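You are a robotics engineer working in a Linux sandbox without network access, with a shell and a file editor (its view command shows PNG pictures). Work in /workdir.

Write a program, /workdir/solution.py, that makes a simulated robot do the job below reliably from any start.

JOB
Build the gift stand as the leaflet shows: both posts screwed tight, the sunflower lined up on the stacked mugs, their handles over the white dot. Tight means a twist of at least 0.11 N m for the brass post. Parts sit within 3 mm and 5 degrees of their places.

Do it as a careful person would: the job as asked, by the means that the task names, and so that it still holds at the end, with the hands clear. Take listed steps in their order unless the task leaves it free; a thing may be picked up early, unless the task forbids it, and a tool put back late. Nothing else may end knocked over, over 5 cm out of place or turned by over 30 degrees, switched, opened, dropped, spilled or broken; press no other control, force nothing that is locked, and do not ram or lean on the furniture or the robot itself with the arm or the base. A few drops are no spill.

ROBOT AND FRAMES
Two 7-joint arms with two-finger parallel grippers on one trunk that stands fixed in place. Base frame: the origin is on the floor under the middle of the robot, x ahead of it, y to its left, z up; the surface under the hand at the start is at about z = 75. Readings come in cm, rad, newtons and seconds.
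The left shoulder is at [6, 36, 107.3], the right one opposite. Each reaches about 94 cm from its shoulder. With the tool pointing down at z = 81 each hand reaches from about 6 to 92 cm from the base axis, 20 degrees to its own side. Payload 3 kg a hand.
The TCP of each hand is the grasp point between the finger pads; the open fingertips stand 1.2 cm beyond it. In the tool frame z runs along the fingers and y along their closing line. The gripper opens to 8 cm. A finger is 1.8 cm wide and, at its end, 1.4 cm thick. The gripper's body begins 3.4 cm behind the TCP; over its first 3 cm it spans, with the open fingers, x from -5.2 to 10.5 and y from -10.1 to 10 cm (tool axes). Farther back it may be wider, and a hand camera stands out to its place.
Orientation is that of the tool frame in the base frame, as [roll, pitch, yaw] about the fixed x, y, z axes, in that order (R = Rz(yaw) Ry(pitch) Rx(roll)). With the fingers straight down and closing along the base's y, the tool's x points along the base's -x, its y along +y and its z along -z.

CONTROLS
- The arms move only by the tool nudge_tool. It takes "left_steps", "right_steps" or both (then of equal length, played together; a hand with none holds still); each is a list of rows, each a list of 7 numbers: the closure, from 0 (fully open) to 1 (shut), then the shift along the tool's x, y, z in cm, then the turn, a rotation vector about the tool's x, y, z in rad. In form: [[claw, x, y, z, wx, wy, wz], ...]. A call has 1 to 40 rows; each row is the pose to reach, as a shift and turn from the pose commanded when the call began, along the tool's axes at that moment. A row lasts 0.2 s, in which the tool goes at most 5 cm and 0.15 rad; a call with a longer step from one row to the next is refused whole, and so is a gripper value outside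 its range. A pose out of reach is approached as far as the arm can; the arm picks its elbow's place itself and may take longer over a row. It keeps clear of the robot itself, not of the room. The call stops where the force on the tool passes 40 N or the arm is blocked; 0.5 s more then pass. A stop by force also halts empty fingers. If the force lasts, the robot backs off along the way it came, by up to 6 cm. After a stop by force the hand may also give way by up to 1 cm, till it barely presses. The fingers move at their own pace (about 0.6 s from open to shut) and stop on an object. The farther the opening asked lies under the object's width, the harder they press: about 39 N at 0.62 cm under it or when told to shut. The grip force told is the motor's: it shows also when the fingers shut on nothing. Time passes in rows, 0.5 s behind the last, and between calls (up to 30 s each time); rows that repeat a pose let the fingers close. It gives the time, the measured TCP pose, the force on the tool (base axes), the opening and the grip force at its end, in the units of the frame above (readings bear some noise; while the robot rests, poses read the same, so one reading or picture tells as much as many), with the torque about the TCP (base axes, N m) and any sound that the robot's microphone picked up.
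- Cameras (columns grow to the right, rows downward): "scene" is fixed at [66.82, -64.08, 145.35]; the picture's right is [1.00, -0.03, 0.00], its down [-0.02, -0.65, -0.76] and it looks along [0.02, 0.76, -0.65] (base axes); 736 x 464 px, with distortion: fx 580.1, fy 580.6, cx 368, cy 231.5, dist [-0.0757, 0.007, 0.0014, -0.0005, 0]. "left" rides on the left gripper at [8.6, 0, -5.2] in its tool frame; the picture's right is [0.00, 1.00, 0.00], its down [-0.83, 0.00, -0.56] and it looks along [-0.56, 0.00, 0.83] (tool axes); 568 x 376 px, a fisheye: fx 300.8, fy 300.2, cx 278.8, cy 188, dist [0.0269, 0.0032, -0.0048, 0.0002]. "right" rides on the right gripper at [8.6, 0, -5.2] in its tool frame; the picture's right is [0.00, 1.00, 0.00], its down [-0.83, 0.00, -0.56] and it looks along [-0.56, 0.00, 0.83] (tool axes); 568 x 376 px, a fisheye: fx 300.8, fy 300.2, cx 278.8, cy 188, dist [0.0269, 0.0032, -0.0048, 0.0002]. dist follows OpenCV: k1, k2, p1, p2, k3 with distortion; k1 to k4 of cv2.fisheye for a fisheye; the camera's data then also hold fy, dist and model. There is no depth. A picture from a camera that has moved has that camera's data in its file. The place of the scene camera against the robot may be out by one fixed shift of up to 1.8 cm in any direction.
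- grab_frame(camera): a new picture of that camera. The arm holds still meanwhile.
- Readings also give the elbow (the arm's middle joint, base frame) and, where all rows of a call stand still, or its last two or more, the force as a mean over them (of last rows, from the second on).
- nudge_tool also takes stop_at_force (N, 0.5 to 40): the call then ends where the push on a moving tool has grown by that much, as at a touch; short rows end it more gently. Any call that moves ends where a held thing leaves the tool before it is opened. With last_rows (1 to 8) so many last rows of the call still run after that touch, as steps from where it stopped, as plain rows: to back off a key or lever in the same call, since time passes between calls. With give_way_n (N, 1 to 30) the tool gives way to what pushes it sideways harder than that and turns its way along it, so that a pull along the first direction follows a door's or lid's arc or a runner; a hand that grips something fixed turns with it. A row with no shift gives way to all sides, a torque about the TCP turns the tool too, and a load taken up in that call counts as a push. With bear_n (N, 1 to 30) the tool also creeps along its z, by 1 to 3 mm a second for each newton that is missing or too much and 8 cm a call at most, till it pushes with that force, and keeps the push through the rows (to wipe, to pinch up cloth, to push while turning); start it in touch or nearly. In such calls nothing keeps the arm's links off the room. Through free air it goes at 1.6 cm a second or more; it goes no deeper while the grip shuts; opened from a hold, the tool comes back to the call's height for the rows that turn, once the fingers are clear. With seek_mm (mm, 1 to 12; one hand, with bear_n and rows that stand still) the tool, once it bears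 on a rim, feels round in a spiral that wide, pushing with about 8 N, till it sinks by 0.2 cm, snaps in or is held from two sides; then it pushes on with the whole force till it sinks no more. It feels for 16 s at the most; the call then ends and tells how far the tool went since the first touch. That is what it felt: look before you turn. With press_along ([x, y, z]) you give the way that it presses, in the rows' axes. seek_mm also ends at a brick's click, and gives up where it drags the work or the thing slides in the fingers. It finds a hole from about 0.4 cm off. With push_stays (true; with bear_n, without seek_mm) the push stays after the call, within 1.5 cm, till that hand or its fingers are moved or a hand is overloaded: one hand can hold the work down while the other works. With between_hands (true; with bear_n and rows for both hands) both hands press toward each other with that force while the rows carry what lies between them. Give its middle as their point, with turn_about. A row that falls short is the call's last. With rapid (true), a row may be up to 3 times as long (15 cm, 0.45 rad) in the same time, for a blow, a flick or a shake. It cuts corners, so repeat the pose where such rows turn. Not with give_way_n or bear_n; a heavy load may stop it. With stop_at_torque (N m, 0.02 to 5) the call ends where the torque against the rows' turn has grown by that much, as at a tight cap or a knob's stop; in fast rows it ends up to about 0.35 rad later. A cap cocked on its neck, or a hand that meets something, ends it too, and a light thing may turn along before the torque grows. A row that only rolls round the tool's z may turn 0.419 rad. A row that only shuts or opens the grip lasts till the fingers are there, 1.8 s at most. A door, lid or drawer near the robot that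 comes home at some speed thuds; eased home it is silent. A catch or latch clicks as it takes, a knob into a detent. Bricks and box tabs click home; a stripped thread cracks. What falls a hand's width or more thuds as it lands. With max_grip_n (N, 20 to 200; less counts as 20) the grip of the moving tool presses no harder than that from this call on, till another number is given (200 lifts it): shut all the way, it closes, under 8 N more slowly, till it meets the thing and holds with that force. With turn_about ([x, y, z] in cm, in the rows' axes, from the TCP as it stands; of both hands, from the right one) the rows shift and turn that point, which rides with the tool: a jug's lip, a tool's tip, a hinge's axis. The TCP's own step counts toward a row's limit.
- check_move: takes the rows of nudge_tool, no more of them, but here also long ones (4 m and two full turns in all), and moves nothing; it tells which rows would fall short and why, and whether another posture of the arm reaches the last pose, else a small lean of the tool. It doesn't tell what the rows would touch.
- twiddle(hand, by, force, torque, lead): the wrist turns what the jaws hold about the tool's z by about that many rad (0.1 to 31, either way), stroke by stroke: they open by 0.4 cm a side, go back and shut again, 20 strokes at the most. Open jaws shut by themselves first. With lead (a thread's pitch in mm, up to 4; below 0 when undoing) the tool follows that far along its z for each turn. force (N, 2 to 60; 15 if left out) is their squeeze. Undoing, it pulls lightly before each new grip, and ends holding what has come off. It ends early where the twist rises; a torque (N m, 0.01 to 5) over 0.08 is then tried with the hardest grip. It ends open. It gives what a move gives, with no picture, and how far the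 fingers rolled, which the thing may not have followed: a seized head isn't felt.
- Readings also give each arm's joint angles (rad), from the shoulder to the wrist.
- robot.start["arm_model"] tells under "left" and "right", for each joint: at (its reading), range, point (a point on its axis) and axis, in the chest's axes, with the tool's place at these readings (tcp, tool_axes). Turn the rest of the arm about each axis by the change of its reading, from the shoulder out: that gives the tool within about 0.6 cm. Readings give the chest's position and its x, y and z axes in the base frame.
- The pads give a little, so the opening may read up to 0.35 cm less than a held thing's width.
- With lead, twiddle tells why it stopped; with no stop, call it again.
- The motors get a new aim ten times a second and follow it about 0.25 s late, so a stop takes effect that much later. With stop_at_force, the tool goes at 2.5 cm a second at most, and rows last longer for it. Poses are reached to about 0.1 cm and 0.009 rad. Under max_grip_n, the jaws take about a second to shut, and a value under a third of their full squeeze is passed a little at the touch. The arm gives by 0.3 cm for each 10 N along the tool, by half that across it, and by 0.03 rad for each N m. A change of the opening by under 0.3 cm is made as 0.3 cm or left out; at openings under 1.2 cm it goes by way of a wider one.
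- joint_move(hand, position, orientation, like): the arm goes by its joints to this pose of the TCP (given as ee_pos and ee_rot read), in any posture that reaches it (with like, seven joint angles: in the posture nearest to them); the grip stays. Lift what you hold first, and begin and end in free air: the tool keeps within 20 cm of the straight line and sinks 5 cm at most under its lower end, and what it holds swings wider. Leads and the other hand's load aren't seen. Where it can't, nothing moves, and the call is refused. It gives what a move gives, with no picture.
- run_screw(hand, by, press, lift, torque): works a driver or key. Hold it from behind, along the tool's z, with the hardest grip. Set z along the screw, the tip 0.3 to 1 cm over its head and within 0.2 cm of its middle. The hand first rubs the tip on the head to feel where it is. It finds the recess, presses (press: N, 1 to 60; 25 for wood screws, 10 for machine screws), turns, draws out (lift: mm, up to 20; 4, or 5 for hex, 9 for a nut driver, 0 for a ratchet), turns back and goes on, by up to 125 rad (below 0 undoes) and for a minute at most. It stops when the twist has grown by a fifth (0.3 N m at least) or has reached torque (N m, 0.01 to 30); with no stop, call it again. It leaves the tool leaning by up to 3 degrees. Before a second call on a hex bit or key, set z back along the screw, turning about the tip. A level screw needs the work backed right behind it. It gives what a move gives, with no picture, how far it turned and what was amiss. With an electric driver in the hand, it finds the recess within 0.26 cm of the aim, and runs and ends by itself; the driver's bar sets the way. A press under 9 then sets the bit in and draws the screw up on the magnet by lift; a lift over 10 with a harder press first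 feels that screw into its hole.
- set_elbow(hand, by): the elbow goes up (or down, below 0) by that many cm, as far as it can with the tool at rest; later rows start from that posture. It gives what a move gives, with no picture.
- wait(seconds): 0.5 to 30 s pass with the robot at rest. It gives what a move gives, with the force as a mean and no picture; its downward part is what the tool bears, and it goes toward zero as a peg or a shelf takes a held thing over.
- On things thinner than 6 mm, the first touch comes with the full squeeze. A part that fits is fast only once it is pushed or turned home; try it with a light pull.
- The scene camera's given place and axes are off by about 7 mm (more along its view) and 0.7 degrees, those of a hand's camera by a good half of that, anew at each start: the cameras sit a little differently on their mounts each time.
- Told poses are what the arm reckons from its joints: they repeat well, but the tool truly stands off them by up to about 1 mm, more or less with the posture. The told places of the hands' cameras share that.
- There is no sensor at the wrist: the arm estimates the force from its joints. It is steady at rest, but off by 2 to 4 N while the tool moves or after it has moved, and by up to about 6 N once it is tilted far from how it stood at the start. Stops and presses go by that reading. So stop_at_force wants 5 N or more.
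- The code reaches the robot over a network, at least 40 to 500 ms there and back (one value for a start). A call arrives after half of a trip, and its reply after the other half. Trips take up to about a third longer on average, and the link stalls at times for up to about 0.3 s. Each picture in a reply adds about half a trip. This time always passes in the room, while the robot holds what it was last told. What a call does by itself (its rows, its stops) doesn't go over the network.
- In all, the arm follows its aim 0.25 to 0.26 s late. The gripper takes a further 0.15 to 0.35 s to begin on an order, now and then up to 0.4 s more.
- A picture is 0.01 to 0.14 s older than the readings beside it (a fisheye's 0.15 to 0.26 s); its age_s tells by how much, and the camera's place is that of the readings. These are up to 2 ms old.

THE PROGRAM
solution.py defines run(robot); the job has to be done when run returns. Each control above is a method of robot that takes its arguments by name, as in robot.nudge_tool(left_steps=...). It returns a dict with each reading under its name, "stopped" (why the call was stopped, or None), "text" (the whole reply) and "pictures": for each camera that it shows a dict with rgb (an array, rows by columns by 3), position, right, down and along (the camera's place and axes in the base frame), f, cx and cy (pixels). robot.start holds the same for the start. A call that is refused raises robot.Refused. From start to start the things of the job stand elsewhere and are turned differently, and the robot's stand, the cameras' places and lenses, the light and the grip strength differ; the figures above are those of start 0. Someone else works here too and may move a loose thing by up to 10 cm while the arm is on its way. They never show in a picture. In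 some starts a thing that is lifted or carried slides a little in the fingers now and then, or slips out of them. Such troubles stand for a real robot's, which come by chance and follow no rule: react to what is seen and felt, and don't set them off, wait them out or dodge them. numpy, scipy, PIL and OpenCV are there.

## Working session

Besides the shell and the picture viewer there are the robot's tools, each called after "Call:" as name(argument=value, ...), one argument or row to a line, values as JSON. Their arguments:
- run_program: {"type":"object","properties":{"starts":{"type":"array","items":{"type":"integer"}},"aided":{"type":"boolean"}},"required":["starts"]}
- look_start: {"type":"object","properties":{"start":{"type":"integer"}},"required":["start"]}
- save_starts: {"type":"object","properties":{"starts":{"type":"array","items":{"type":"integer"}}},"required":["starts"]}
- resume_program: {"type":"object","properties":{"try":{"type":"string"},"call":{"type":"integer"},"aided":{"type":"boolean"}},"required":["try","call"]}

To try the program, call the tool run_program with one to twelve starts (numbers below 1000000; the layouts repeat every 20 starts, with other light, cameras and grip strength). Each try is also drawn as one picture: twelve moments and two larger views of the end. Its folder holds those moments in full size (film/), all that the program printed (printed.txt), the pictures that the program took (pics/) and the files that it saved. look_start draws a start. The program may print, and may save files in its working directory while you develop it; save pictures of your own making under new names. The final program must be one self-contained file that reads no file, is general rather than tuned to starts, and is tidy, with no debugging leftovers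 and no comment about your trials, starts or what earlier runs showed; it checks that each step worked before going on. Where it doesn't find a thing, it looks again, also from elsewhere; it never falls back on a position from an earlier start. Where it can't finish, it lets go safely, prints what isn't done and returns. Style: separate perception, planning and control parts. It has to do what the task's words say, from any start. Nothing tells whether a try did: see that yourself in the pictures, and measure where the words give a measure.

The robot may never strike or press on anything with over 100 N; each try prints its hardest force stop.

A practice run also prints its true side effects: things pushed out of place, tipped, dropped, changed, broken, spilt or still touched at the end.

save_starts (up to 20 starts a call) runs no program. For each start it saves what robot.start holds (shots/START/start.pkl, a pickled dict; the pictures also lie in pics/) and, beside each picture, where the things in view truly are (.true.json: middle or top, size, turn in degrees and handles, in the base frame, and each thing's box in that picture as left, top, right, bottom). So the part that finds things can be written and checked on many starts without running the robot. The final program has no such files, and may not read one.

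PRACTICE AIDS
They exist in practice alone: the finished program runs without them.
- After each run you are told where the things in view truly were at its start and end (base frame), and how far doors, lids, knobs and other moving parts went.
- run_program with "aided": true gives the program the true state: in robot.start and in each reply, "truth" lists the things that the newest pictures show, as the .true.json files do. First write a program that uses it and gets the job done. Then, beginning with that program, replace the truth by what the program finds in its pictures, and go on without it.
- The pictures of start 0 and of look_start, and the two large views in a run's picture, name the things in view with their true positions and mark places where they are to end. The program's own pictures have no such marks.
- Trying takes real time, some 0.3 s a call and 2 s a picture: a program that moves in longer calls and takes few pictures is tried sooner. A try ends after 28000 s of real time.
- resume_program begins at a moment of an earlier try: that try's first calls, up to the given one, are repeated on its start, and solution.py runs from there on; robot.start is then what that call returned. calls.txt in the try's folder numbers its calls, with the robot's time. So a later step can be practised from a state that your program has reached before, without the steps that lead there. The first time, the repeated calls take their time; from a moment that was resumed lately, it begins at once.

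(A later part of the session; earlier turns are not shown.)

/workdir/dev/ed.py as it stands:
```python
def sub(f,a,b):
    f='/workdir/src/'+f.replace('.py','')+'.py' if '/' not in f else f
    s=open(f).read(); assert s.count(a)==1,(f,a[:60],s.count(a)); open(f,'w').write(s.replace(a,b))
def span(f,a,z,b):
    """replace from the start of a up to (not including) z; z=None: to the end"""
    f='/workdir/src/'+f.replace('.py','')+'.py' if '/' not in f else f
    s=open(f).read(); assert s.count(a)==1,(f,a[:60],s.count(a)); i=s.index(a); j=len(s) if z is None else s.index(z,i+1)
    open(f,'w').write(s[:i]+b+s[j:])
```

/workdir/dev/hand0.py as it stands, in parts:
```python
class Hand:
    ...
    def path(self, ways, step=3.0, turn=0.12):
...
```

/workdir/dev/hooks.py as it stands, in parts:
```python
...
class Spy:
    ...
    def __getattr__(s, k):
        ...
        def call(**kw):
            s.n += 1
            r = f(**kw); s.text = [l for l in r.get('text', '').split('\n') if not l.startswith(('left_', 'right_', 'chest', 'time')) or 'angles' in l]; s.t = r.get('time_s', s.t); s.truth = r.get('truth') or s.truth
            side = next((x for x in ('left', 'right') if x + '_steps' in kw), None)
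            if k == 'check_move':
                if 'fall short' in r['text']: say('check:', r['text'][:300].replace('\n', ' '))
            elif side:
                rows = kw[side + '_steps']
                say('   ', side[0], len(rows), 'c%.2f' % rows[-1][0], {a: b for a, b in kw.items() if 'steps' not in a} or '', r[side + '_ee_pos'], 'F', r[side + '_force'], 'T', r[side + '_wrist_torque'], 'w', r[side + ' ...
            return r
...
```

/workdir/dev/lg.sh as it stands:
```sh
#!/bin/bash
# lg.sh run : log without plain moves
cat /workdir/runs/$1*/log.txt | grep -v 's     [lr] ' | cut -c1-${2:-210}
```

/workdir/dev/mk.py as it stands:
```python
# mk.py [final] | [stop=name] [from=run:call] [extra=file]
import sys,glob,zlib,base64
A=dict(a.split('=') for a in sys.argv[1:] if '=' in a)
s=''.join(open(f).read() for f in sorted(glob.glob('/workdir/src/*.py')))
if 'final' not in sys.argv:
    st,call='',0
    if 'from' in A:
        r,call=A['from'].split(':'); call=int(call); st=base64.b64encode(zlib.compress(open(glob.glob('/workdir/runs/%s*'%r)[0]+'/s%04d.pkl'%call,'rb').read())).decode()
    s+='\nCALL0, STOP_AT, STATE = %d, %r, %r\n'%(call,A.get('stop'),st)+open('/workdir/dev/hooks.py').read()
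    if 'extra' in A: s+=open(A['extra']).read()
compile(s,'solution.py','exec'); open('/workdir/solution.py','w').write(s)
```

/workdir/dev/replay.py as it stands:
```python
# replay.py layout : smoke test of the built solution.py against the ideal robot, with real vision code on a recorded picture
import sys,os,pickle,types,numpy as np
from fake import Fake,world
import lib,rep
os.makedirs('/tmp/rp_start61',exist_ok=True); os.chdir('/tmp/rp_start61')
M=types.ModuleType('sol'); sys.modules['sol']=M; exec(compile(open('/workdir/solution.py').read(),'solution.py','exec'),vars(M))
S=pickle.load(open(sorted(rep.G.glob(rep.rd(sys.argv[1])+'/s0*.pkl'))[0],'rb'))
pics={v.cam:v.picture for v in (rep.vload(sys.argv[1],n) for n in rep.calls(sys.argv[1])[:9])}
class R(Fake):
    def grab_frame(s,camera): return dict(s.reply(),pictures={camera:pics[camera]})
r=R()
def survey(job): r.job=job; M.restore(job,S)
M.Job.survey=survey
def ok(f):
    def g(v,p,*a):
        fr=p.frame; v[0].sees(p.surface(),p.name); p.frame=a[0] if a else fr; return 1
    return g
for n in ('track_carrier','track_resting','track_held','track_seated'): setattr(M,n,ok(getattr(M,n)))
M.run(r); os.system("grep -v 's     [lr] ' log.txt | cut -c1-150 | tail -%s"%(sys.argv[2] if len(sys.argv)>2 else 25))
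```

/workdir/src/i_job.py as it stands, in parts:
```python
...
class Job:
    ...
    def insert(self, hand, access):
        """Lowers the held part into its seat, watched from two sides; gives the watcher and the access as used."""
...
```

```bash
cd /workdir; ./py - <<'E'
import sys; sys.path.insert(0,'/workdir/dev')
from ed import *
sub('/workdir/dev/hooks.py',"            s.n += 1\n","            s.n += 1\n            if s.t > 2100: raise SystemError('dev time cap')\n")
E
./py dev/mk.py; (time ./py dev/replay.py 030_start76 6) 2>&1 | tail -14; free -m
```

```text
#640 0s lower True dz 0.12 F [0, 0, 0]
#646 0s STEP spoon 1 cpu 181
#646 0s approach spoon 2 l az3 p23D w0.4 s2.5
#657 0s put spoon 2 l az0 p25D w0.4 s1.4 [85.48 14.24 89.96 -0.01  0.02  0.06] w 0.30000000000000004
#661 0s watch [-15. -26.   8.]
#667 0s lower True dz 0.12 F [0, 0, 0]
#15 MISHAP the left arm was stopped on its way
The gift stand is built.
calls 677 time 0 cpu 187

real	3m40.196s
user	3m6.760s
sys	0m0.796s
               total        used        free      shared  buff/cache   available
Mem:            3984         332        3589          13         290        3652
Swap:              0           0           0
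```

Call:
run_program(
  starts=[81,95,90,96,87,86,84,92],
  aided=true,
)

```text
start 81: the program ran to its end; ended at 2101 s after 1056 calls; force stops 0; side effects: none; picture: runs/033_start81/film.png
truly, at the start (base frame, cm): green stacking mug middle [78.0, 28.1, 77.5], turned -113.0 degrees; teal stacking mug middle [61.9, 15.1, 77.5], turned 140.0 degrees; blue stacking mug middle [89.4, 30.3, 77.5], turned 110.0 degrees; orange stacking mug middle [67.1, 27.1, 77.5], turned 91.0 degrees; bamboo bar middle [75.2, -7.4, 75.6], turned 179.0 degrees; sunflower coaster middle [63.2, 5.9, 78.9], turned 90.0 degrees; mocha spoon middle [64.9, -12.0, 80.6], turned -90.0 degrees; sunflower coaster middle [63.2, 2.6, 78.9], turned 90.0 degrees; mocha spoon middle [68.2, -12.0, 80.6], turned -90.0 degrees; sunflower coaster middle [63.2, -0.7, 78.9], turned 90.0 degrees; mocha spoon middle [71.5, -12.0, 80.6], turned -90.0 degrees; sunflower coaster middle [63.2, -4.0, 78.9], turned 90.0 degrees; mocha spoon middle [74.8, -12.0, 80.6], turned -90.0 degrees; brass post middle [81.8, -12.0, 85.7], turned -90.0 degrees; brass post middle [88.6, -12.0, 85.7], turned -90.0 degrees; cream tape roll middle [64.2, -25.7, 75.9], turned -90.0 degrees
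truly, at the end (base frame, cm): green stacking mug middle [80.7, 7.7, 79.0], turned -90.0 degrees; teal stacking mug middle [80.6, 7.7, 83.5], turned -91.0 degrees; blue stacking mug middle [80.7, 7.7, 88.0], turned -90.0 degrees; orange stacking mug middle [80.6, 7.8, 92.5], turned -90.0 degrees; bamboo bar middle [83.7, 8.2, 96.6], turned 113.0 degrees; sunflower coaster middle [80.4, 0.6, 79.3], turned 90.0 degrees; mocha spoon middle [85.0, -0.3, 77.5], turned 29.0 degrees; sunflower coaster middle [80.4, -2.2, 79.3], turned 90.0 degrees; mocha spoon middle [86.9, 0.8, 95.2], turned -149.0 degrees; sunflower coaster middle [80.4, 19.5, 79.3], turned -90.0 degrees; mocha spoon middle [87.9, -1.7, 95.2], turned -83.0 degrees; sunflower coaster middle [80.4, 16.3, 79.3], turned -90.0 degrees; mocha spoon middle [74.8, -12.0, 80.6], turned -90.0 degrees; brass post middle [85.6, 13.5, 87.3], turned -31.0 degrees; brass post middle [85.6, 3.5, 87.3], turned -45.0 degrees; blue tape roll middle [77.7, -25.5, 75.9], turned -90.0 degrees
#673 MISHAP the spoon 2 sits off its place
#771 MISHAP the spoon 1 does not go into its seat
#891 MISHAP the spoon 1 does not go into its seat
untwist
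#934 MISHAP the right arm has no clear way
#1009 MISHAP the spoon 1 did not stay where it was put
SystemError('dev time cap')
calls 1057 time 2100.7 cpu 501

start 95: the program ran to its end; ended at 1777 s after 845 calls; force stops 0; side effects: none; picture: runs/033_start95/film.png
truly, at the start (base frame, cm): green stacking mug middle [77.7, 23.4, 77.5], turned -47.0 degrees; teal stacking mug middle [65.0, 13.2, 77.5], turned -41.0 degrees; blue stacking mug middle [92.2, 23.7, 77.5], turned 157.0 degrees; orange stacking mug middle [60.5, 27.8, 77.5], turned 60.0 degrees; bamboo bar middle [70.1, -12.1, 75.6], turned 1.0 degrees; sunflower coaster middle [63.2, 0.9, 78.9], turned 90.0 degrees; mocha spoon middle [64.9, -17.0, 80.6], turned -90.0 degrees; sunflower coaster middle [63.2, -2.4, 78.9], turned 90.0 degrees; mocha spoon middle [68.2, -17.0, 80.6], turned -90.0 degrees; sunflower coaster middle [63.2, -5.7, 78.9], turned 90.0 degrees; mocha spoon middle [71.5, -17.0, 80.6], turned -90.0 degrees; sunflower coaster middle [63.2, -9.0, 78.9], turned 90.0 degrees; mocha spoon middle [74.8, -17.0, 80.6], turned -90.0 degrees; brass post middle [81.8, -17.0, 85.7], turned -90.0 degrees; brass post middle [88.6, -17.0, 85.7], turned -90.0 degrees; cream tape roll middle [64.2, -30.7, 75.9], turned -90.0 degrees
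truly, at the end (base frame, cm): green stacking mug middle [80.7, 2.7, 79.0], turned -90.0 degrees; teal stacking mug middle [80.7, 2.6, 83.5], turned -89.0 degrees; blue stacking mug middle [80.8, 2.6, 88.0], turned -90.0 degrees; orange stacking mug middle [80.8, 2.7, 92.5], turned -89.0 degrees; bamboo bar middle [85.7, 3.6, 96.6], turned -89.0 degrees; sunflower coaster middle [80.7, -7.2, 79.3], turned 90.0 degrees; mocha spoon middle [85.6, 11.5, 95.2], turned -89.0 degrees; sunflower coaster middle [80.5, 14.3, 79.3], turned -90.0 degrees; mocha spoon middle [86.0, -7.1, 95.2], turned -89.0 degrees; sunflower coaster middle [80.5, 11.4, 79.3], turned -90.0 degrees; mocha spoon middle [85.9, -4.4, 95.2], turned -89.0 degrees; sunflower coaster middle [80.7, -4.2, 79.3], turned 90.0 degrees; mocha spoon middle [85.5, 14.3, 95.2], turned -89.0 degrees; brass post middle [85.7, 8.6, 87.3], turned -150.0 degrees; brass post middle [85.8, -1.4, 87.3], turned -59.0 degrees; tape spool middle [61.7, -41.0, 77.1], turned -90.0 degrees
untwist
#624 MISHAP the left arm has no clear way
untwist
#786 MISHAP the spoon 4 sits off its place
The gift stand is built.
calls 845 time 1777.2 cpu 402

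start 90: the program ran to its end; ended at 1889 s after 1087 calls; force stops 0; side effects: none; picture: runs/033_start90/film.png
truly, at the start (base frame, cm): green stacking mug middle [75.9, 23.9, 77.5], turned -55.0 degrees; teal stacking mug middle [61.5, 6.6, 77.5], turned 164.0 degrees; blue stacking mug middle [90.2, 22.3, 77.5], turned -108.0 degrees; orange stacking mug middle [65.7, 17.0, 77.5], turned -9.0 degrees; bamboo bar middle [77.5, -22.8, 75.6], turned -171.0 degrees; sunflower coaster middle [63.2, 0.9, 78.9], turned 90.0 degrees; mocha spoon middle [64.9, -17.0, 80.6], turned -90.0 degrees; sunflower coaster middle [63.2, -2.4, 78.9], turned 90.0 degrees; mocha spoon middle [68.2, -17.0, 80.6], turned -90.0 degrees; sunflower coaster middle [63.2, -5.7, 78.9], turned 90.0 degrees; mocha spoon middle [71.5, -17.0, 80.6], turned -90.0 degrees; sunflower coaster middle [63.2, -9.0, 78.9], turned 90.0 degrees; mocha spoon middle [74.8, -17.0, 80.6], turned -90.0 degrees; brass post middle [81.8, -17.0, 85.7], turned -90.0 degrees; brass post middle [88.6, -17.0, 85.7], turned -90.0 degrees; cream tape roll middle [64.2, -30.7, 75.9], turned -90.0 degrees
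truly, at the end (base frame, cm): green stacking mug middle [80.8, 2.7, 79.0], turned -91.0 degrees; teal stacking mug middle [80.8, 2.8, 83.5], turned -91.0 degrees; blue stacking mug middle [80.8, 2.8, 88.0], turned -91.0 degrees; orange stacking mug middle [80.8, 2.8, 92.5], turned -91.0 degrees; bamboo bar middle [85.8, 3.5, 96.6], turned -90.0 degrees; sunflower coaster middle [80.5, -4.2, 79.3], turned 90.0 degrees; mocha spoon middle [85.7, -4.5, 95.2], turned -90.0 degrees; sunflower coaster middle [80.5, -7.2, 79.3], turned 90.0 degrees; mocha spoon middle [68.0, -17.2, 80.6], turned -88.0 degrees; sunflower coaster middle [80.6, 14.3, 79.3], turned -90.0 degrees; mocha spoon middle [71.5, -17.0, 80.6], turned -90.0 degrees; sunflower coaster middle [80.6, 11.3, 79.3], turned -90.0 degrees; mocha spoon middle [74.8, -17.0, 80.6], turned -90.0 degrees; brass post middle [85.8, 8.5, 87.3], turned -139.0 degrees; brass post middle [85.7, -1.5, 87.3], turned -59.0 degrees; cream tape roll middle [64.2, -30.7, 75.9], turned -90.0 degrees
#411 MISHAP the orange mug is not where it was
#460 MISHAP the coaster 1 has slid too far in the fingers
untwist
untwist
#690 MISHAP the spoon 1 sits off its place
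#757 MISHAP the right arm has no clear way
#770 MISHAP the spoon 2 sits off its place
#803 MISHAP the right arm has no clear way
#816 MISHAP the spoon 2 sits off its place
#841 MISHAP the right arm has no clear way
#874 MISHAP the right arm has no clear way
#912 MISHAP the right arm has no clear way
#944 MISHAP the right arm has no clear way
#998 MISHAP the right arm has no clear way
#1050 MISHAP the right arm has no clear way
Stopped: the right arm has no clear way.
#1087 MISHAP the right arm has no clear way
Stopped: the right arm has no clear way.
Not done: spoon 2, spoon 3, spoon 4.
calls 1087 time 1878.7 cpu 397

start 96: the program ran to its end; ended at 11 s after 8 calls; force stops 0; side effects: none; picture: runs/033_start96/film.png
truly, at the start (base frame, cm): green stacking mug middle [75.0, 23.3, 77.5], turned -52.0 degrees; teal stacking mug middle [60.8, 11.0, 77.5], turned 28.0 degrees; blue stacking mug middle [94.5, 20.3, 77.5], turned 88.0 degrees; orange stacking mug middle [70.9, 13.6, 77.5], turned -9.0 degrees; bamboo bar middle [77.9, -22.6, 75.6], turned 172.0 degrees; sunflower coaster middle [63.2, 0.9, 78.9], turned 90.0 degrees; mocha spoon middle [64.9, -17.0, 80.6], turned -90.0 degrees; sunflower coaster middle [63.2, -2.4, 78.9], turned 90.0 degrees; mocha spoon middle [68.2, -17.0, 80.6], turned -90.0 degrees; sunflower coaster middle [63.2, -5.7, 78.9], turned 90.0 degrees; mocha spoon middle [71.5, -17.0, 80.6], turned -90.0 degrees; sunflower coaster middle [63.2, -9.0, 78.9], turned 90.0 degrees; mocha spoon middle [74.8, -17.0, 80.6], turned -90.0 degrees; brass post middle [81.8, -17.0, 85.7], turned -90.0 degrees; brass post middle [88.6, -17.0, 85.7], turned -90.0 degrees; cream tape roll middle [64.2, -30.7, 75.9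], turned -90.0 degrees
truly, at the end (base frame, cm): green stacking mug middle [75.0, 23.3, 77.5], turned -52.0 degrees; teal stacking mug middle [60.8, 11.0, 77.5], turned 28.0 degrees; blue stacking mug middle [94.5, 20.3, 77.5], turned 88.0 degrees; orange stacking mug middle [70.9, 13.6, 77.5], turned -9.0 degrees; bamboo bar middle [77.9, -22.6, 75.6], turned 172.0 degrees; sunflower coaster middle [63.2, 0.9, 78.9], turned 90.0 degrees; mocha spoon middle [64.9, -17.0, 80.6], turned -90.0 degrees; sunflower coaster middle [63.2, -2.4, 78.9], turned 90.0 degrees; mocha spoon middle [68.2, -17.0, 80.6], turned -90.0 degrees; sunflower coaster middle [63.2, -5.7, 78.9], turned 90.0 degrees; mocha spoon middle [71.5, -17.0, 80.6], turned -90.0 degrees; sunflower coaster middle [63.2, -9.0, 78.9], turned 90.0 degrees; mocha spoon middle [74.8, -17.0, 80.6], turned -90.0 degrees; brass post middle [81.8, -17.0, 85.7], turned -90.0 degrees; brass post middle [88.6, -17.0, 85.7], turned -90.0 degrees; tape spool middle [61.7, -41.0, 77.1], turned -90.0 degrees
untwist
#8 MISHAP the left arm has no clear way
Stopped: the left arm has no clear way.
Not done: post 1, post 2, green mug, teal mug, blue mug, orange mug, coaster 1, coaster 2, coaster 3, coaster 4, bar, spoon 1, spoon 2, spoon 3, spoon 4.
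calls 8 time 11.4 cpu 7

start 87: the program ran to its end; ended at 673 s after 452 calls; force stops 0; side effects: none; picture: runs/033_start87/film.png
truly, at the start (base frame, cm): green stacking mug middle [82.2, 33.3, 77.5], turned 89.0 degrees; teal stacking mug middle [62.9, 22.2, 77.5], turned -122.0 degrees; blue stacking mug middle [91.7, 33.7, 77.5], turned 157.0 degrees; orange stacking mug middle [67.2, 33.5, 77.5], turned -161.0 degrees; bamboo bar middle [71.5, 15.5, 76.8], turned -91.0 degrees; sunflower coaster middle [63.2, 10.9, 78.9], turned 90.0 degrees; mocha spoon middle [64.9, -7.0, 80.6], turned -90.0 degrees; sunflower coaster middle [63.2, 7.6, 78.9], turned 90.0 degrees; mocha spoon middle [68.2, -7.0, 80.6], turned -90.0 degrees; sunflower coaster middle [63.2, 4.3, 78.9], turned 90.0 degrees; mocha spoon middle [71.5, -7.0, 80.6], turned -90.0 degrees; sunflower coaster middle [63.2, 1.0, 78.9], turned 90.0 degrees; mocha spoon middle [74.8, -7.0, 80.6], turned -90.0 degrees; brass post middle [81.8, -7.0, 85.7], turned -90.0 degrees; brass post middle [88.6, -7.0, 85.7], turned -90.0 degrees; cream tape roll middle [64.2, -20.7, 75.9], turned -90.0 degrees
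truly, at the end (base frame, cm): green stacking mug middle [82.2, 33.4, 77.5], turned 89.0 degrees; teal stacking mug middle [62.9, 22.2, 77.5], turned -122.0 degrees; blue stacking mug middle [91.7, 33.7, 77.5], turned 157.0 degrees; orange stacking mug middle [67.2, 33.5, 77.5], turned -161.0 degrees; bamboo bar middle [71.5, 15.5, 76.8], turned -91.0 degrees; sunflower coaster middle [63.2, 10.9, 78.9], turned 90.0 degrees; mocha spoon middle [64.9, -7.0, 80.6], turned -90.0 degrees; sunflower coaster middle [63.2, 7.6, 78.9], turned 90.0 degrees; mocha spoon middle [68.2, -7.0, 80.6], turned -90.0 degrees; sunflower coaster middle [63.2, 4.3, 78.9], turned 90.0 degrees; mocha spoon middle [71.5, -7.0, 80.6], turned -90.0 degrees; sunflower coaster middle [63.2, 1.0, 78.9], turned 90.0 degrees; mocha spoon middle [74.8, -7.0, 80.6], turned -90.0 degrees; brass post middle [82.1, 25.7, 79.7], turned -13.0 degrees; brass post middle [88.6, -7.0, 85.7], turned -90.0 degrees; tape spool middle [61.7, -38.0, 77.1], turned -90.0 degrees
#56 MISHAP the post 1 slipped out of the fingers
#105 MISHAP the post 1 was not found
#152 MISHAP the post 1 was not found
#199 MISHAP the post 1 was not found
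#246 MISHAP the post 1 was not found
#294 MISHAP the post 1 was not found
#346 MISHAP the post 1 was not found
untwist
#398 MISHAP the post 1 was not found
untwist
#450 MISHAP the post 1 was not found
Stopped: the post 1 was not found.
Not done: post 1, post 2, green mug, teal mug, blue mug, orange mug, coaster 1, coaster 2, coaster 3, coaster 4, bar, spoon 1, spoon 2, spoon 3, spoon 4.
calls 452 time 673.2 cpu 127

start 86: the program ran to its end; ended at 1700 s after 1028 calls; force stops 0; side effects: none; picture: runs/033_start86/film.png
truly, at the start (base frame, cm): green stacking mug middle [71.8, 23.8, 77.5], turned -54.0 degrees; teal stacking mug middle [62.0, 9.1, 77.5], turned 123.0 degrees; blue stacking mug middle [93.3, 16.6, 77.5], turned 86.0 degrees; orange stacking mug middle [59.8, 22.1, 77.5], turned 44.0 degrees; bamboo bar middle [71.5, 3.2, 76.8], turned -89.0 degrees; sunflower coaster middle [63.2, 0.9, 78.9], turned 90.0 degrees; mocha spoon middle [64.9, -17.0, 80.6], turned -90.0 degrees; sunflower coaster middle [63.2, -2.4, 78.9], turned 90.0 degrees; mocha spoon middle [68.2, -17.0, 80.6], turned -90.0 degrees; sunflower coaster middle [63.2, -5.7, 78.9], turned 90.0 degrees; mocha spoon middle [71.5, -17.0, 80.6], turned -90.0 degrees; sunflower coaster middle [63.2, -9.0, 78.9], turned 90.0 degrees; mocha spoon middle [74.8, -17.0, 80.6], turned -90.0 degrees; brass post middle [81.8, -17.0, 85.7], turned -90.0 degrees; brass post middle [88.6, -17.0, 85.7], turned -90.0 degrees; cream tape roll middle [64.2, -30.7, 75.9], turned -90.0 degrees
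truly, at the end (base frame, cm): green stacking mug middle [80.8, 2.7, 79.0], turned -90.0 degrees; teal stacking mug middle [80.7, 2.7, 83.5], turned -91.0 degrees; blue stacking mug middle [81.5, 4.1, 88.0], turned 34.0 degrees; orange stacking mug middle [80.7, 2.8, 92.5], turned -90.0 degrees; bamboo bar middle [85.7, 3.6, 96.6], turned -90.0 degrees; sunflower coaster middle [80.5, -7.2, 79.3], turned 90.0 degrees; mocha spoon middle [64.9, -17.0, 80.6], turned -90.0 degrees; sunflower coaster middle [80.5, 14.3, 79.3], turned -90.0 degrees; mocha spoon middle [68.2, -17.2, 80.6], turned -90.0 degrees; sunflower coaster middle [80.5, 11.3, 79.3], turned -90.0 degrees; mocha spoon middle [85.8, -7.1, 95.2], turned -90.0 degrees; sunflower coaster middle [80.6, -4.2, 79.3], turned 90.0 degrees; mocha spoon middle [74.8, -17.0, 80.6], turned -90.0 degrees; brass post middle [85.7, 8.6, 87.3], turned -151.0 degrees; brass post middle [85.7, -1.4, 87.3], turned -60.0 degrees; cream tape roll middle [64.2, -30.7, 75.9], turned -90.0 degrees
#416 MISHAP the blue mug slipped out of the fingers
#427 MISHAP the blue mug is not where it was
#472 MISHAP the blue mug was not found
#483 MISHAP the blue mug is not where it was
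untwist
untwist
#751 MISHAP the spoon 3 sits off its place
#817 MISHAP the right arm has no clear way
#828 MISHAP the spoon 2 has slid too far in the fingers
#835 MISHAP the spoon 2 had to be set down
#860 MISHAP the right arm has no clear way
#884 MISHAP the right arm has no clear way
#908 MISHAP the right arm has no clear way
#932 MISHAP the right arm has no clear way
#956 MISHAP the right arm has no clear way
#980 MISHAP the right arm has no clear way
#1004 MISHAP the right arm has no clear way
Stopped: the right arm has no clear way.
#1028 MISHAP the right arm has no clear way
Stopped: the right arm has no clear way.
Not done: spoon 1, spoon 2, spoon 4.
calls 1028 time 1658.3 cpu 387

start 84: the program ran to its end; ended at 1807 s after 1003 calls; force stops 0; side effects: none; picture: runs/033_start84/film.png
truly, at the start (base frame, cm): green stacking mug middle [79.5, 23.6, 77.5], turned -42.0 degrees; teal stacking mug middle [62.7, 9.6, 77.5], turned 107.0 degrees; blue stacking mug middle [89.1, 24.5, 77.5], turned 83.0 degrees; orange stacking mug middle [61.4, 24.9, 77.5], turned -72.0 degrees; bamboo bar middle [71.5, 3.5, 76.8], turned -90.0 degrees; sunflower coaster middle [63.2, 0.9, 78.9], turned 90.0 degrees; mocha spoon middle [64.9, -17.0, 80.6], turned -90.0 degrees; sunflower coaster middle [63.2, -2.4, 78.9], turned 90.0 degrees; mocha spoon middle [68.2, -17.0, 80.6], turned -90.0 degrees; sunflower coaster middle [63.2, -5.7, 78.9], turned 90.0 degrees; mocha spoon middle [71.5, -17.0, 80.6], turned -90.0 degrees; sunflower coaster middle [63.2, -8.9, 78.9], turned -90.0 degrees; mocha spoon middle [74.8, -17.0, 80.6], turned -90.0 degrees; brass post middle [81.8, -17.0, 85.7], turned -90.0 degrees; brass post middle [88.6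, -17.0, 85.7], turned -90.0 degrees; cream tape roll middle [64.2, -30.7, 75.9], turned -90.0 degrees
truly, at the end (base frame, cm): green stacking mug middle [80.9, 2.8, 79.0], turned -89.0 degrees; teal stacking mug middle [80.8, 2.7, 83.5], turned -89.0 degrees; blue stacking mug middle [80.9, 2.7, 88.0], turned -89.0 degrees; orange stacking mug middle [80.9, 2.8, 92.5], turned -89.0 degrees; bamboo bar middle [85.8, 3.7, 96.6], turned -89.0 degrees; sunflower coaster middle [80.8, -7.2, 79.3], turned 91.0 degrees; mocha spoon middle [64.9, -17.2, 80.6], turned -90.0 degrees; sunflower coaster middle [80.4, 14.4, 79.3], turned -89.0 degrees; mocha spoon middle [68.2, -17.2, 80.6], turned -89.0 degrees; sunflower coaster middle [80.5, 11.4, 79.3], turned -89.0 degrees; mocha spoon middle [86.1, -7.0, 95.2], turned -89.0 degrees; sunflower coaster middle [80.8, -4.2, 79.3], turned 91.0 degrees; mocha spoon middle [74.8, -17.0, 80.6], turned -90.0 degrees; brass post middle [85.7, 8.7, 87.3], turned -153.0 degrees; brass post middle [85.9, -1.3, 87.3], turned -58.0 degrees; cream tape roll middle [64.2, -30.7, 75.9], turned -90.0 degrees
#642 MISHAP the spoon 3 sits off its place
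#708 MISHAP the right arm has no clear way
#755 MISHAP the right arm has no clear way
#801 MISHAP the right arm has no clear way
#847 MISHAP the right arm has no clear way
#885 MISHAP the right arm has no clear way
#917 MISHAP the right arm has no clear way
#955 MISHAP the right arm has no clear way
#979 MISHAP the right arm has no clear way
Stopped: the right arm has no clear way.
#1003 MISHAP the right arm has no clear way
Stopped: the right arm has no clear way.
Not done: spoon 1, spoon 2, spoon 4.
calls 1003 time 1775.9 cpu 339

start 92: the program ran to its end; ended at 2009 s after 927 calls; force stops 0; side effects: none; picture: runs/033_start92/film.png
truly, at the start (base frame, cm): green stacking mug middle [72.0, 26.8, 77.5], turned -92.0 degrees; teal stacking mug middle [64.8, 16.9, 77.5], turned -84.0 degrees; blue stacking mug middle [85.3, 23.8, 77.5], turned -166.0 degrees; orange stacking mug middle [63.9, 26.9, 77.5], turned -83.0 degrees; bamboo bar middle [71.7, 1.9, 76.8], turned -88.0 degrees; sunflower coaster middle [63.2, 0.9, 78.9], turned 90.0 degrees; mocha spoon middle [64.9, -17.0, 80.6], turned -90.0 degrees; sunflower coaster middle [63.2, -2.4, 78.9], turned 90.0 degrees; mocha spoon middle [68.2, -17.0, 80.6], turned -90.0 degrees; sunflower coaster middle [63.2, -5.7, 78.9], turned 90.0 degrees; mocha spoon middle [71.5, -17.0, 80.6], turned -90.0 degrees; sunflower coaster middle [63.2, -9.0, 78.9], turned 90.0 degrees; mocha spoon middle [74.8, -17.0, 80.6], turned -90.0 degrees; brass post middle [81.8, -17.0, 85.7], turned -90.0 degrees; brass post middle [88.6, -17.0, 85.7], turned -90.0 degrees; cream tape roll middle [64.2, -30.7, 75.9], turned -90.0 degrees
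truly, at the end (base frame, cm): green stacking mug middle [81.1, 2.9, 79.0], turned -88.0 degrees; teal stacking mug middle [81.2, 2.9, 83.5], turned -87.0 degrees; blue stacking mug middle [81.1, 2.9, 88.0], turned -88.0 degrees; orange stacking mug middle [81.2, 2.9, 92.5], turned -88.0 degrees; bamboo bar middle [86.1, 3.9, 96.6], turned 92.0 degrees; sunflower coaster middle [81.3, -7.0, 79.3], turned 92.0 degrees; mocha spoon middle [86.5, -4.1, 95.2], turned -87.0 degrees; sunflower coaster middle [80.6, 11.5, 79.3], turned -88.0 degrees; mocha spoon middle [68.2, -17.0, 80.6], turned -90.0 degrees; sunflower coaster middle [80.5, 14.5, 79.3], turned -88.0 degrees; mocha spoon middle [86.6, -6.8, 95.2], turned -87.0 degrees; sunflower coaster middle [81.2, -4.0, 79.3], turned 92.0 degrees; mocha spoon middle [85.7, 14.7, 95.2], turned -87.0 degrees; brass post middle [85.9, 8.9, 87.3], turned -148.0 degrees; brass post middle [86.3, -1.1, 87.3], turned -58.0 degrees; tape spool middle [61.7, -41.0, 77.1], turned -90.0 degrees
untwist
#704 MISHAP the spoon 4 sits off its place
#731 MISHAP the spoon 4 sits off its place
#758 MISHAP the spoon 4 sits off its place
#785 MISHAP the spoon 4 sits off its place
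#813 MISHAP the spoon 4 sits off its place
#841 MISHAP the spoon 4 sits off its place
#868 MISHAP the spoon 4 sits off its place
#895 MISHAP the spoon 4 sits off its place
#923 MISHAP the spoon 4 sits off its place
Stopped: the spoon 4 sits off its place.
Not done: spoon 2, spoon 4.
calls 927 time 2008.9 cpu 362
```

```bash
cd /workdir; dev/lg.sh 033_start96 400; echo; dev/lg.sh 033_start92 230 | grep -v contest | awk -F'[# ]' '$2>600' | head -90
```

```text
#8 11s UNTWIST [-0.028, -0.431, -0.091, 2.543, -0.044, 1.026, 0.033] [-0.117, -0.429, -0.005, 2.543, -0.002, 1.026, 0.0] ['left_joint angles: [-0.117, -0.429, -0.005, 2.543, -0.002, 1.026, 0.0]', 'right_joint angles: [-0.037, -0.431, -0.084, 2.543, -0.04, 1.028, 0.031]']
#8 11s MISHAP the left arm has no clear way

#603 1323s watch [-22.   0.   7.]
#607 1326s carrier base 0.66 [82.5   3.82 76.86  0.    0.    1.95] moved [ 0.07  0.1  -0.01 -0.23] [array([-0.04, -0.03,  0.07])] TRUE [82.5, 3.8, 76.6] yaw -88.0 tilt 0 z [75.0, 78.2]
#607 1326s held bar 0.78 [ 85.9    3.8  100.44   0.13  -6.33   1.91] moved [ 0.   -0.01  0.03 -0.01 -0.03  0.01] TRUE [85.8, 3.8, 101.1] yaw 92.0 tilt 6 z [100.3, 101.8]
#609 1337s lower True dz -0.29 F [2.9, 0.4, 1.4]
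#615 1345s carrier base 0.56 [82.51  3.82 76.86  0.    0.    1.72] moved [ 0.01  0.   -0.   -0.23] [array([-0.05, -0.08,  0.12])] TRUE [82.5, 3.8, 76.6] yaw -88.0 tilt 0 z [75.0, 78.2]
#615 1345s seated bar 0.74 off [-0.04 -0.03  0.05  0.04 -0.23  0.68] TRUE [86.1, 3.9, 96.6] yaw 92.0 tilt 0 z [96.0, 97.2]
#615 1345s STEP spoon 1 cpu 240
#615 1345s approach spoon 1 r az2 p31U w0.4 s1.7
#623 1362s carrier spoon rack 0.63 [ 69.83 -16.94  74.93   0.     0.    -0.01] moved [-0.05  0.07  0.01 -0.12] [] TRUE [68.2, -17.0, 80.6] yaw -90.0 tilt 2 z [75.4, 85.8]
#623 1362s seated spoon 1 0.64 off [ 0.  0.  0.  0. -0.  0.] TRUE [64.9, -17.0, 80.6] yaw -90.0 tilt 2 z [75.4, 85.8]
#627 1372s put spoon 1 r az2 p32U w0.4 s2.1 [86.43 -4.09 89.96  0.04 -0.23  2.4 ] w 0.34
#634 1388s UNTWIST [0.906, -0.73, -0.927, 2.501, -0.604, 1.204, -0.543] [-0.136, -0.429, 0.01, 2.545, 0.003, 1.025, -1.04] ['left_joint angles: [-0.136, -0.429, 0.01, 2.545, 0.003, 1.025, -1.04]', 'right_joint angles: [0.154, 0.89
#637 1394s watch [-8. 29.  8.]
#641 1398s carrier base 0.68 [82.46  3.85 76.86  0.    0.    1.76] moved [-0.05  0.04  0.    0.03] [array([ 0.04, -0.05,  0.  ])] TRUE [82.5, 3.8, 76.6] yaw -88.0 tilt 0 z [75.0, 78.2]
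#641 1398s carrier bar 0.68 [86.04  3.9  95.96  0.22 -0.19  2.4 ] moved [-0.03  0.   -0.01  0.  ] [array([ 0.04, -0.05,  0.  ])] TRUE [86.1, 3.9, 96.6] yaw 92.0 tilt 0 z [96.0, 97.2]
#641 1398s held spoon 1 0.69 [ 86.47  -4.08 100.22   0.19  -0.59   2.33] moved [ 0.03  0.02  0.03  0.25 -0.32 -0.02] TRUE [86.4, -4.1, 105.4] yaw -88.0 tilt 0 z [100.2, 110.6]
#643 1410s lower True dz 0.15 F [0.9, -0.1, -1.5]
#649 1416s carrier base 0.66 [82.45  3.84 76.89  0.    0.    1.83] moved [-0.02 -0.01  0.03  0.07] [array([ 0.03, -0.03,  0.05])] TRUE [82.5, 3.8, 76.6] yaw -88.0 tilt 0 z [75.0, 78.2]
#649 1416s carrier bar 0.66 [86.03  3.88 95.96  0.29 -0.14  2.41] moved [-0.01 -0.02  0.01  0.01] [array([ 0.03, -0.03,  0.05])] TRUE [86.1, 3.9, 96.6] yaw 92.0 tilt 0 z [96.0, 97.2]
#649 1416s seated spoon 1 0.67 off [ 0.  0.  0.  0. -0. -0.] TRUE [86.4, -4.2, 95.2] yaw -88.0 tilt 0 z [90.0, 100.4]
#649 1416s STEP spoon 1 cpu 249
#649 1416s approach spoon 3 r az1 p30U w0.4 s1.7
#656 1430s carrier spoon rack 0.63 [ 69.8  -16.97  74.93   0.     0.     0.12] moved [-0.04 -0.03 -0.    0.13] [] TRUE [68.2, -17.0, 80.6] yaw -90.0 tilt 2 z [75.4, 85.8]
#656 1430s seated spoon 3 0.63 off [ 0. -0.  0.  0.  0. -0.] TRUE [71.5, -17.0, 80.6] yaw -90.0 tilt 2 z [75.4, 85.8]
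#660 1440s put spoon 3 r az3 p32U w0.4 s1.2 [86.49 -6.78 89.91  0.29 -0.14  2.41] w 0.34
#664 1448s watch [-8. 29.  8.]
#668 1451s carrier base 0.70 [82.46  3.84 76.87  0.    0.    1.91] moved [ 0.02 -0.01 -0.02  0.08] [array([ 0.03, -0.04,  0.05])] TRUE [82.5, 3.8, 76.6] yaw -88.0 tilt 0 z [75.0, 78.2]
#668 1451s carrier bar 0.70 [86.04  3.87 95.94  0.32 -0.11  2.42] moved [ 0.01 -0.01 -0.02  0.01] [array([ 0.03, -0.04,  0.05])] TRUE [86.1, 3.9, 96.6] yaw 92.0 tilt 0 z [96.0, 97.2]
#668 1451s held spoon 3 0.74 [ 86.6   -6.72 100.12   0.48  -0.73   2.7 ] moved [ 0.08  0.02 -0.    0.14 -0.31 -0.02] TRUE [86.5, -6.8, 105.4] yaw -87.0 tilt 1 z [100.2, 110.6]
#670 1466s lower True dz 0.16 F [-0.6, 0.7, -0.2]
#676 1473s carrier base 0.68 [82.43  3.84 76.88  0.    0.    1.92] moved [-0.04  0.01  0.02  0.02] [array([-0.01, -0.04,  0.05])] TRUE [82.5, 3.8, 76.6] yaw -88.0 tilt 0 z [75.0, 78.2]
#676 1473s carrier bar 0.68 [86.    3.88 95.96  0.31 -0.06  2.44] moved [-0.04  0.01  0.02  0.02] [array([-0.01, -0.04,  0.05])] TRUE [86.1, 3.9, 96.6] yaw 92.0 tilt 0 z [96.0, 97.2]
#676 1473s seated spoon 3 0.65 off [ 0.02  0.02  0.2   0.25 -0.19 -0.49] TRUE [86.5, -6.8, 95.2] yaw -87.0 tilt 0 z [90.0, 100.4]
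#676 1473s STEP spoon 1 cpu 261
#676 1473s approach spoon 4 l az4 p33D w0.4 s1.9
#683 1491s carrier spoon rack 0.71 [ 69.91 -16.99  74.94   0.     0.    -0.14] moved [ 0.11 -0.02  0.02 -0.26] [] TRUE [68.2, -17.0, 80.6] yaw -90.0 tilt 2 z [75.4, 85.8]
#683 1491s seated spoon 4 0.56 off [0. 0. 0. 0. 0. 0.] TRUE [74.8, -17.0, 80.6] yaw -90.0 tilt 2 z [75.4, 85.8]
#687 1501s put spoon 4 l az3 p35D w0.4 s2.3 [85.67 11.9  90.    0.31 -0.06  2.44] w 0.34
#692 1513s watch [ -8. -29.   8.]
#696 1516s carrier base 0.64 [82.52  3.79 76.96  0.    0.    2.09] moved [ 0.09 -0.05  0.08  0.17] [array([ 0.01, -0.02, -0.01])] TRUE [82.5, 3.8, 76.6] yaw -88.0 tilt 0 z [75.0, 78.2]
#696 1516s carrier bar 0.64 [86.11  3.86 96.04  0.09 -0.08  2.6 ] moved [ 0.11 -0.02  0.08  0.16] [array([ 0.01, -0.02, -0.01])] TRUE [86.1, 3.9, 96.6] yaw 92.0 tilt 0 z [96.0, 97.2]
#696 1516s held spoon 4 0.80 [ 85.68  11.86 100.26   0.29   0.05   2.42] moved [-0.06 -0.02  0.07 -0.02  0.16 -0.01] TRUE [85.6, 11.9, 105.4] yaw -88.0 tilt 0 z [100.2, 110.6]
#698 1529s lower True dz 0.13 F [0.6, 0.7, -1.4]
#704 1536s carrier base 0.61 [82.55  3.8  76.92  0.    0.    1.9 ] moved [ 0.03  0.   -0.04 -0.19] [array([ 0.  , -0.04, -0.  ])] TRUE [82.5, 3.8, 76.6] yaw -88.0 tilt 0 z [75.0, 78.2]
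#704 1536s carrier bar 0.61 [86.13  3.88 96.02 -0.06 -0.04  2.39] moved [ 0.02  0.02 -0.02 -0.2 ] [array([ 0.  , -0.04, -0.  ])] TRUE [86.1, 3.9, 96.6] yaw 92.0 tilt 0 z [96.0, 97.2]
#704 1536s seated spoon 4 0.73 off [ 0.01 -0.01 -0.02 -0.27 -0.15  9.46] TRUE [85.7, 11.9, 95.2] yaw -88.0 tilt 0 z [90.0, 100.4]
#704 1536s MISHAP the spoon 4 sits off its place
#704 1536s STEP spoon 1 cpu 272
#704 1536s approach spoon 4 l az11 p25D w0.4 s2.3
#711 1549s carrier base 0.63 [82.53  3.78 76.91  0.    0.    1.77] moved [-0.01 -0.01 -0.01 -0.13] [] TRUE [82.5, 3.8, 76.6] yaw -88.0 tilt 0 z [75.0, 78.2]
#711 1549s carrier bar 0.63 [86.14  3.85 96.02 -0.15 -0.05  2.34] moved [ 0.01 -0.03 -0.   -0.05] [] TRUE [86.1, 3.9, 96.6] yaw 92.0 tilt 0 z [96.0, 97.2]
#711 1549s seated spoon 4 0.75 off [ 0.  0.  0.  0.  0. -0.] TRUE [85.7, 11.9, 95.2] yaw -88.0 tilt 0 z [90.0, 100.4]
#715 1562s put spoon 4 l az2 p25D w0.4 s1.8 [85.82 11.83 90.   -0.15 -0.05  2.34] w 0.34
#719 1569s watch [ -8. -29.   8.]
#723 1572s carrier base 0.64 [82.48  3.75 76.92  0.    0.    1.82] moved [-0.06 -0.03  0.01  0.05] [array([ 0.03, -0.03,  0.  ])] TRUE [82.5, 3.8, 76.6] yaw -88.0 tilt 0 z [75.0, 78.2]
#723 1572s carrier bar 0.64 [86.07  3.82 96.05 -0.19 -0.05  2.34] moved [-0.08 -0.03  0.03  0.  ] [array([ 0.03, -0.03,  0.  ])] TRUE [86.1, 3.9, 96.6] yaw 92.0 tilt 0 z [96.0, 97.2]
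#723 1572s held spoon 4 0.83 [ 85.64  11.73 100.25  -0.33   0.06   2.41] moved [-0.17 -0.04  0.05 -0.14  0.27 -0.  ] TRUE [85.6, 11.8, 105.4] yaw -87.0 tilt 0 z [100.2, 110.6]
#725 1584s lower True dz 0.13 F [-0.3, 0.6, -2.1]
#731 1591s carrier base 0.60 [82.53  3.78 76.89  0.    0.    1.83] moved [ 0.05  0.03 -0.03  0.  ] [array([-0.01, -0.02,  0.02])] TRUE [82.5, 3.8, 76.6] yaw -88.0 tilt 0 z [75.0, 78.2]
#731 1591s carrier bar 0.60 [86.11  3.85 96.03 -0.18 -0.03  2.31] moved [ 0.04  0.03 -0.01 -0.02] [array([-0.01, -0.02,  0.02])] TRUE [86.1, 3.9, 96.6] yaw 92.0 tilt 0 z [96.0, 97.2]
#731 1591s seated spoon 4 0.75 off [-0.02 -0.02 -0.03  0.06  0.05  8.49] TRUE [85.7, 11.8, 95.2] yaw -87.0 tilt 0 z [90.0, 100.4]
#731 1591s MISHAP the spoon 4 sits off its place
#731 1591s STEP spoon 1 cpu 283
#731 1591s approach spoon 4 l az11 p25D w0.4 s1.8
#738 1605s carrier base 0.66 [82.54  3.79 76.86  0.    0.    1.81] moved [ 0.01  0.01 -0.02 -0.02] [] TRUE [82.5, 3.8, 76.6] yaw -88.0 tilt 0 z [75.0, 78.2]
#738 1605s carrier bar 0.66 [86.13  3.85 96.01 -0.19 -0.02  2.34] moved [ 0.03 -0.   -0.03  0.03] [] TRUE [86.1, 3.9, 96.6] yaw 92.0 tilt 0 z [96.0, 97.2]
#738 1605s seated spoon 4 0.73 off [-0. -0.  0.  0.  0. -0.] TRUE [85.7, 11.8, 95.2] yaw -87.0 tilt 0 z [90.0, 100.4]
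#742 1617s put spoon 4 l az2 p25D w0.4 s1.8 [85.81 11.83 89.98 -0.19 -0.02  2.34] w 0.34
#746 1624s watch [ -8. -29.   8.]
#750 1627s carrier base 0.64 [82.5   3.73 76.89  0.    0.    1.93] moved [-0.05 -0.06  0.02  0.12] [array([-0.02, -0.05, -0.05])] TRUE [82.5, 3.8, 76.6] yaw -88.0 tilt 0 z [75.0, 78.2]
#750 1627s carrier bar 0.64 [86.08  3.8  96.03 -0.21 -0.01  2.42] moved [-0.05 -0.05  0.02  0.07] [array([-0.02, -0.05, -0.05])] TRUE [86.1, 3.9, 96.6] yaw 92.0 tilt 0 z [96.0, 97.2]
#750 1627s held spoon 4 0.81 [ 85.76  11.79 100.26  -0.16  -0.04   2.59] moved [-0.05 -0.04  0.09 -0.14 -0.1  -0.01] TRUE [85.8, 11.9, 105.5] yaw -87.0 tilt 0 z [100.3, 110.7]
#752 1640s lower True dz 0.13 F [1.1, 0.1, -0.7]
#758 1647s carrier base 0.61 [82.54  3.76 76.86  0.    0.    1.84] moved [ 0.04  0.03 -0.02 -0.09] [array([-0.03, -0.05, -0.01])] TRUE [82.5, 3.8, 76.6] yaw -88.0 tilt 0 z [75.0, 78.2]
#758 1647s carrier bar 0.61 [86.11  3.84 96.03 -0.18 -0.    2.31] moved [ 0.03  0.04 -0.   -0.1 ] [array([-0.03, -0.05, -0.01])] TRUE [86.1, 3.9, 96.6] yaw 92.0 tilt 0 z [96.0, 97.2]
#758 1647s seated spoon 4 0.75 off [ 0.06 -0.05 -0.04  0.12  0.16  8.3 ] TRUE [85.8, 11.8, 95.2] yaw -87.0 tilt 0 z [90.0, 100.4]
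#758 1647s MISHAP the spoon 4 sits off its place
#758 1647s STEP spoon 1 cpu 296
#758 1647s approach spoon 4 l az11 p25D w0.4 s2.2
#765 1661s carrier base 0.66 [82.57  3.81 76.84  0.    0.    1.86] moved [ 0.03  0.05 -0.03  0.02] [] TRUE [82.5, 3.8, 76.6] yaw -88.0 tilt 0 z [75.0, 78.2]
#765 1661s carrier bar 0.66 [86.15  3.88 96.   -0.19 -0.03  2.37] moved [ 0.05  0.04 -0.03  0.05] [] TRUE [86.1, 3.9, 96.6] yaw 92.0 tilt 0 z [96.0, 97.2]
#765 1661s seated spoon 4 0.74 off [ 0.  0.  0. -0. -0. -0.] TRUE [85.8, 11.8, 95.2] yaw -87.0 tilt 0 z [90.0, 100.4]
#769 1673s put spoon 4 l az2 p25D w0.4 s1.5 [85.71 14.55 89.96 -0.19 -0.03  2.37] w 0.34
#773 1680s watch [ -8. -29.   8.]
#777 1683s carrier base 0.63 [82.54  3.76 76.86  0.    0.    1.88] moved [-0.03 -0.05  0.03  0.02] [array([-0.03, -0.03,  0.  ])] TRUE [82.5, 3.8, 76.6] yaw -88.0 tilt 0 z [75.0, 78.2]
#777 1683s carrier bar 0.63 [86.12  3.83 96.02 -0.18 -0.04  2.36] moved [-0.04 -0.05  0.02 -0.01] [array([-0.03, -0.03,  0.  ])] TRUE [86.1, 3.9, 96.6] yaw 92.0 tilt 0 z [96.0, 97.2]
#777 1683s held spoon 4 0.82 [ 85.6   14.49 100.26  -0.13   0.01   2.36] moved [-0.1  -0.01  0.08  0.16  0.26 -0.  ] TRUE [85.6, 14.5, 105.5] yaw -88.0 tilt 0 z [100.3, 110.7]
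#779 1696s lower True dz 0.05 F [-0.9, -0.3, -1.0]
#785 1704s carrier base 0.64 [82.55  3.79 76.85  0.    0.    1.83] moved [ 0.01  0.03 -0.01 -0.05] [array([-0.03, -0.03,  0.03])] TRUE [82.5, 3.8, 76.6] yaw -88.0 tilt 0 z [75.0, 78.2]
#785 1704s carrier bar 0.64 [86.11  3.84 96.03 -0.19 -0.03  2.25] moved [-0.    0.01  0.01 -0.1 ] [array([-0.03, -0.03,  0.03])] TRUE [86.1, 3.9, 96.6] yaw 92.0 tilt 0 z [96.0, 97.2]
```

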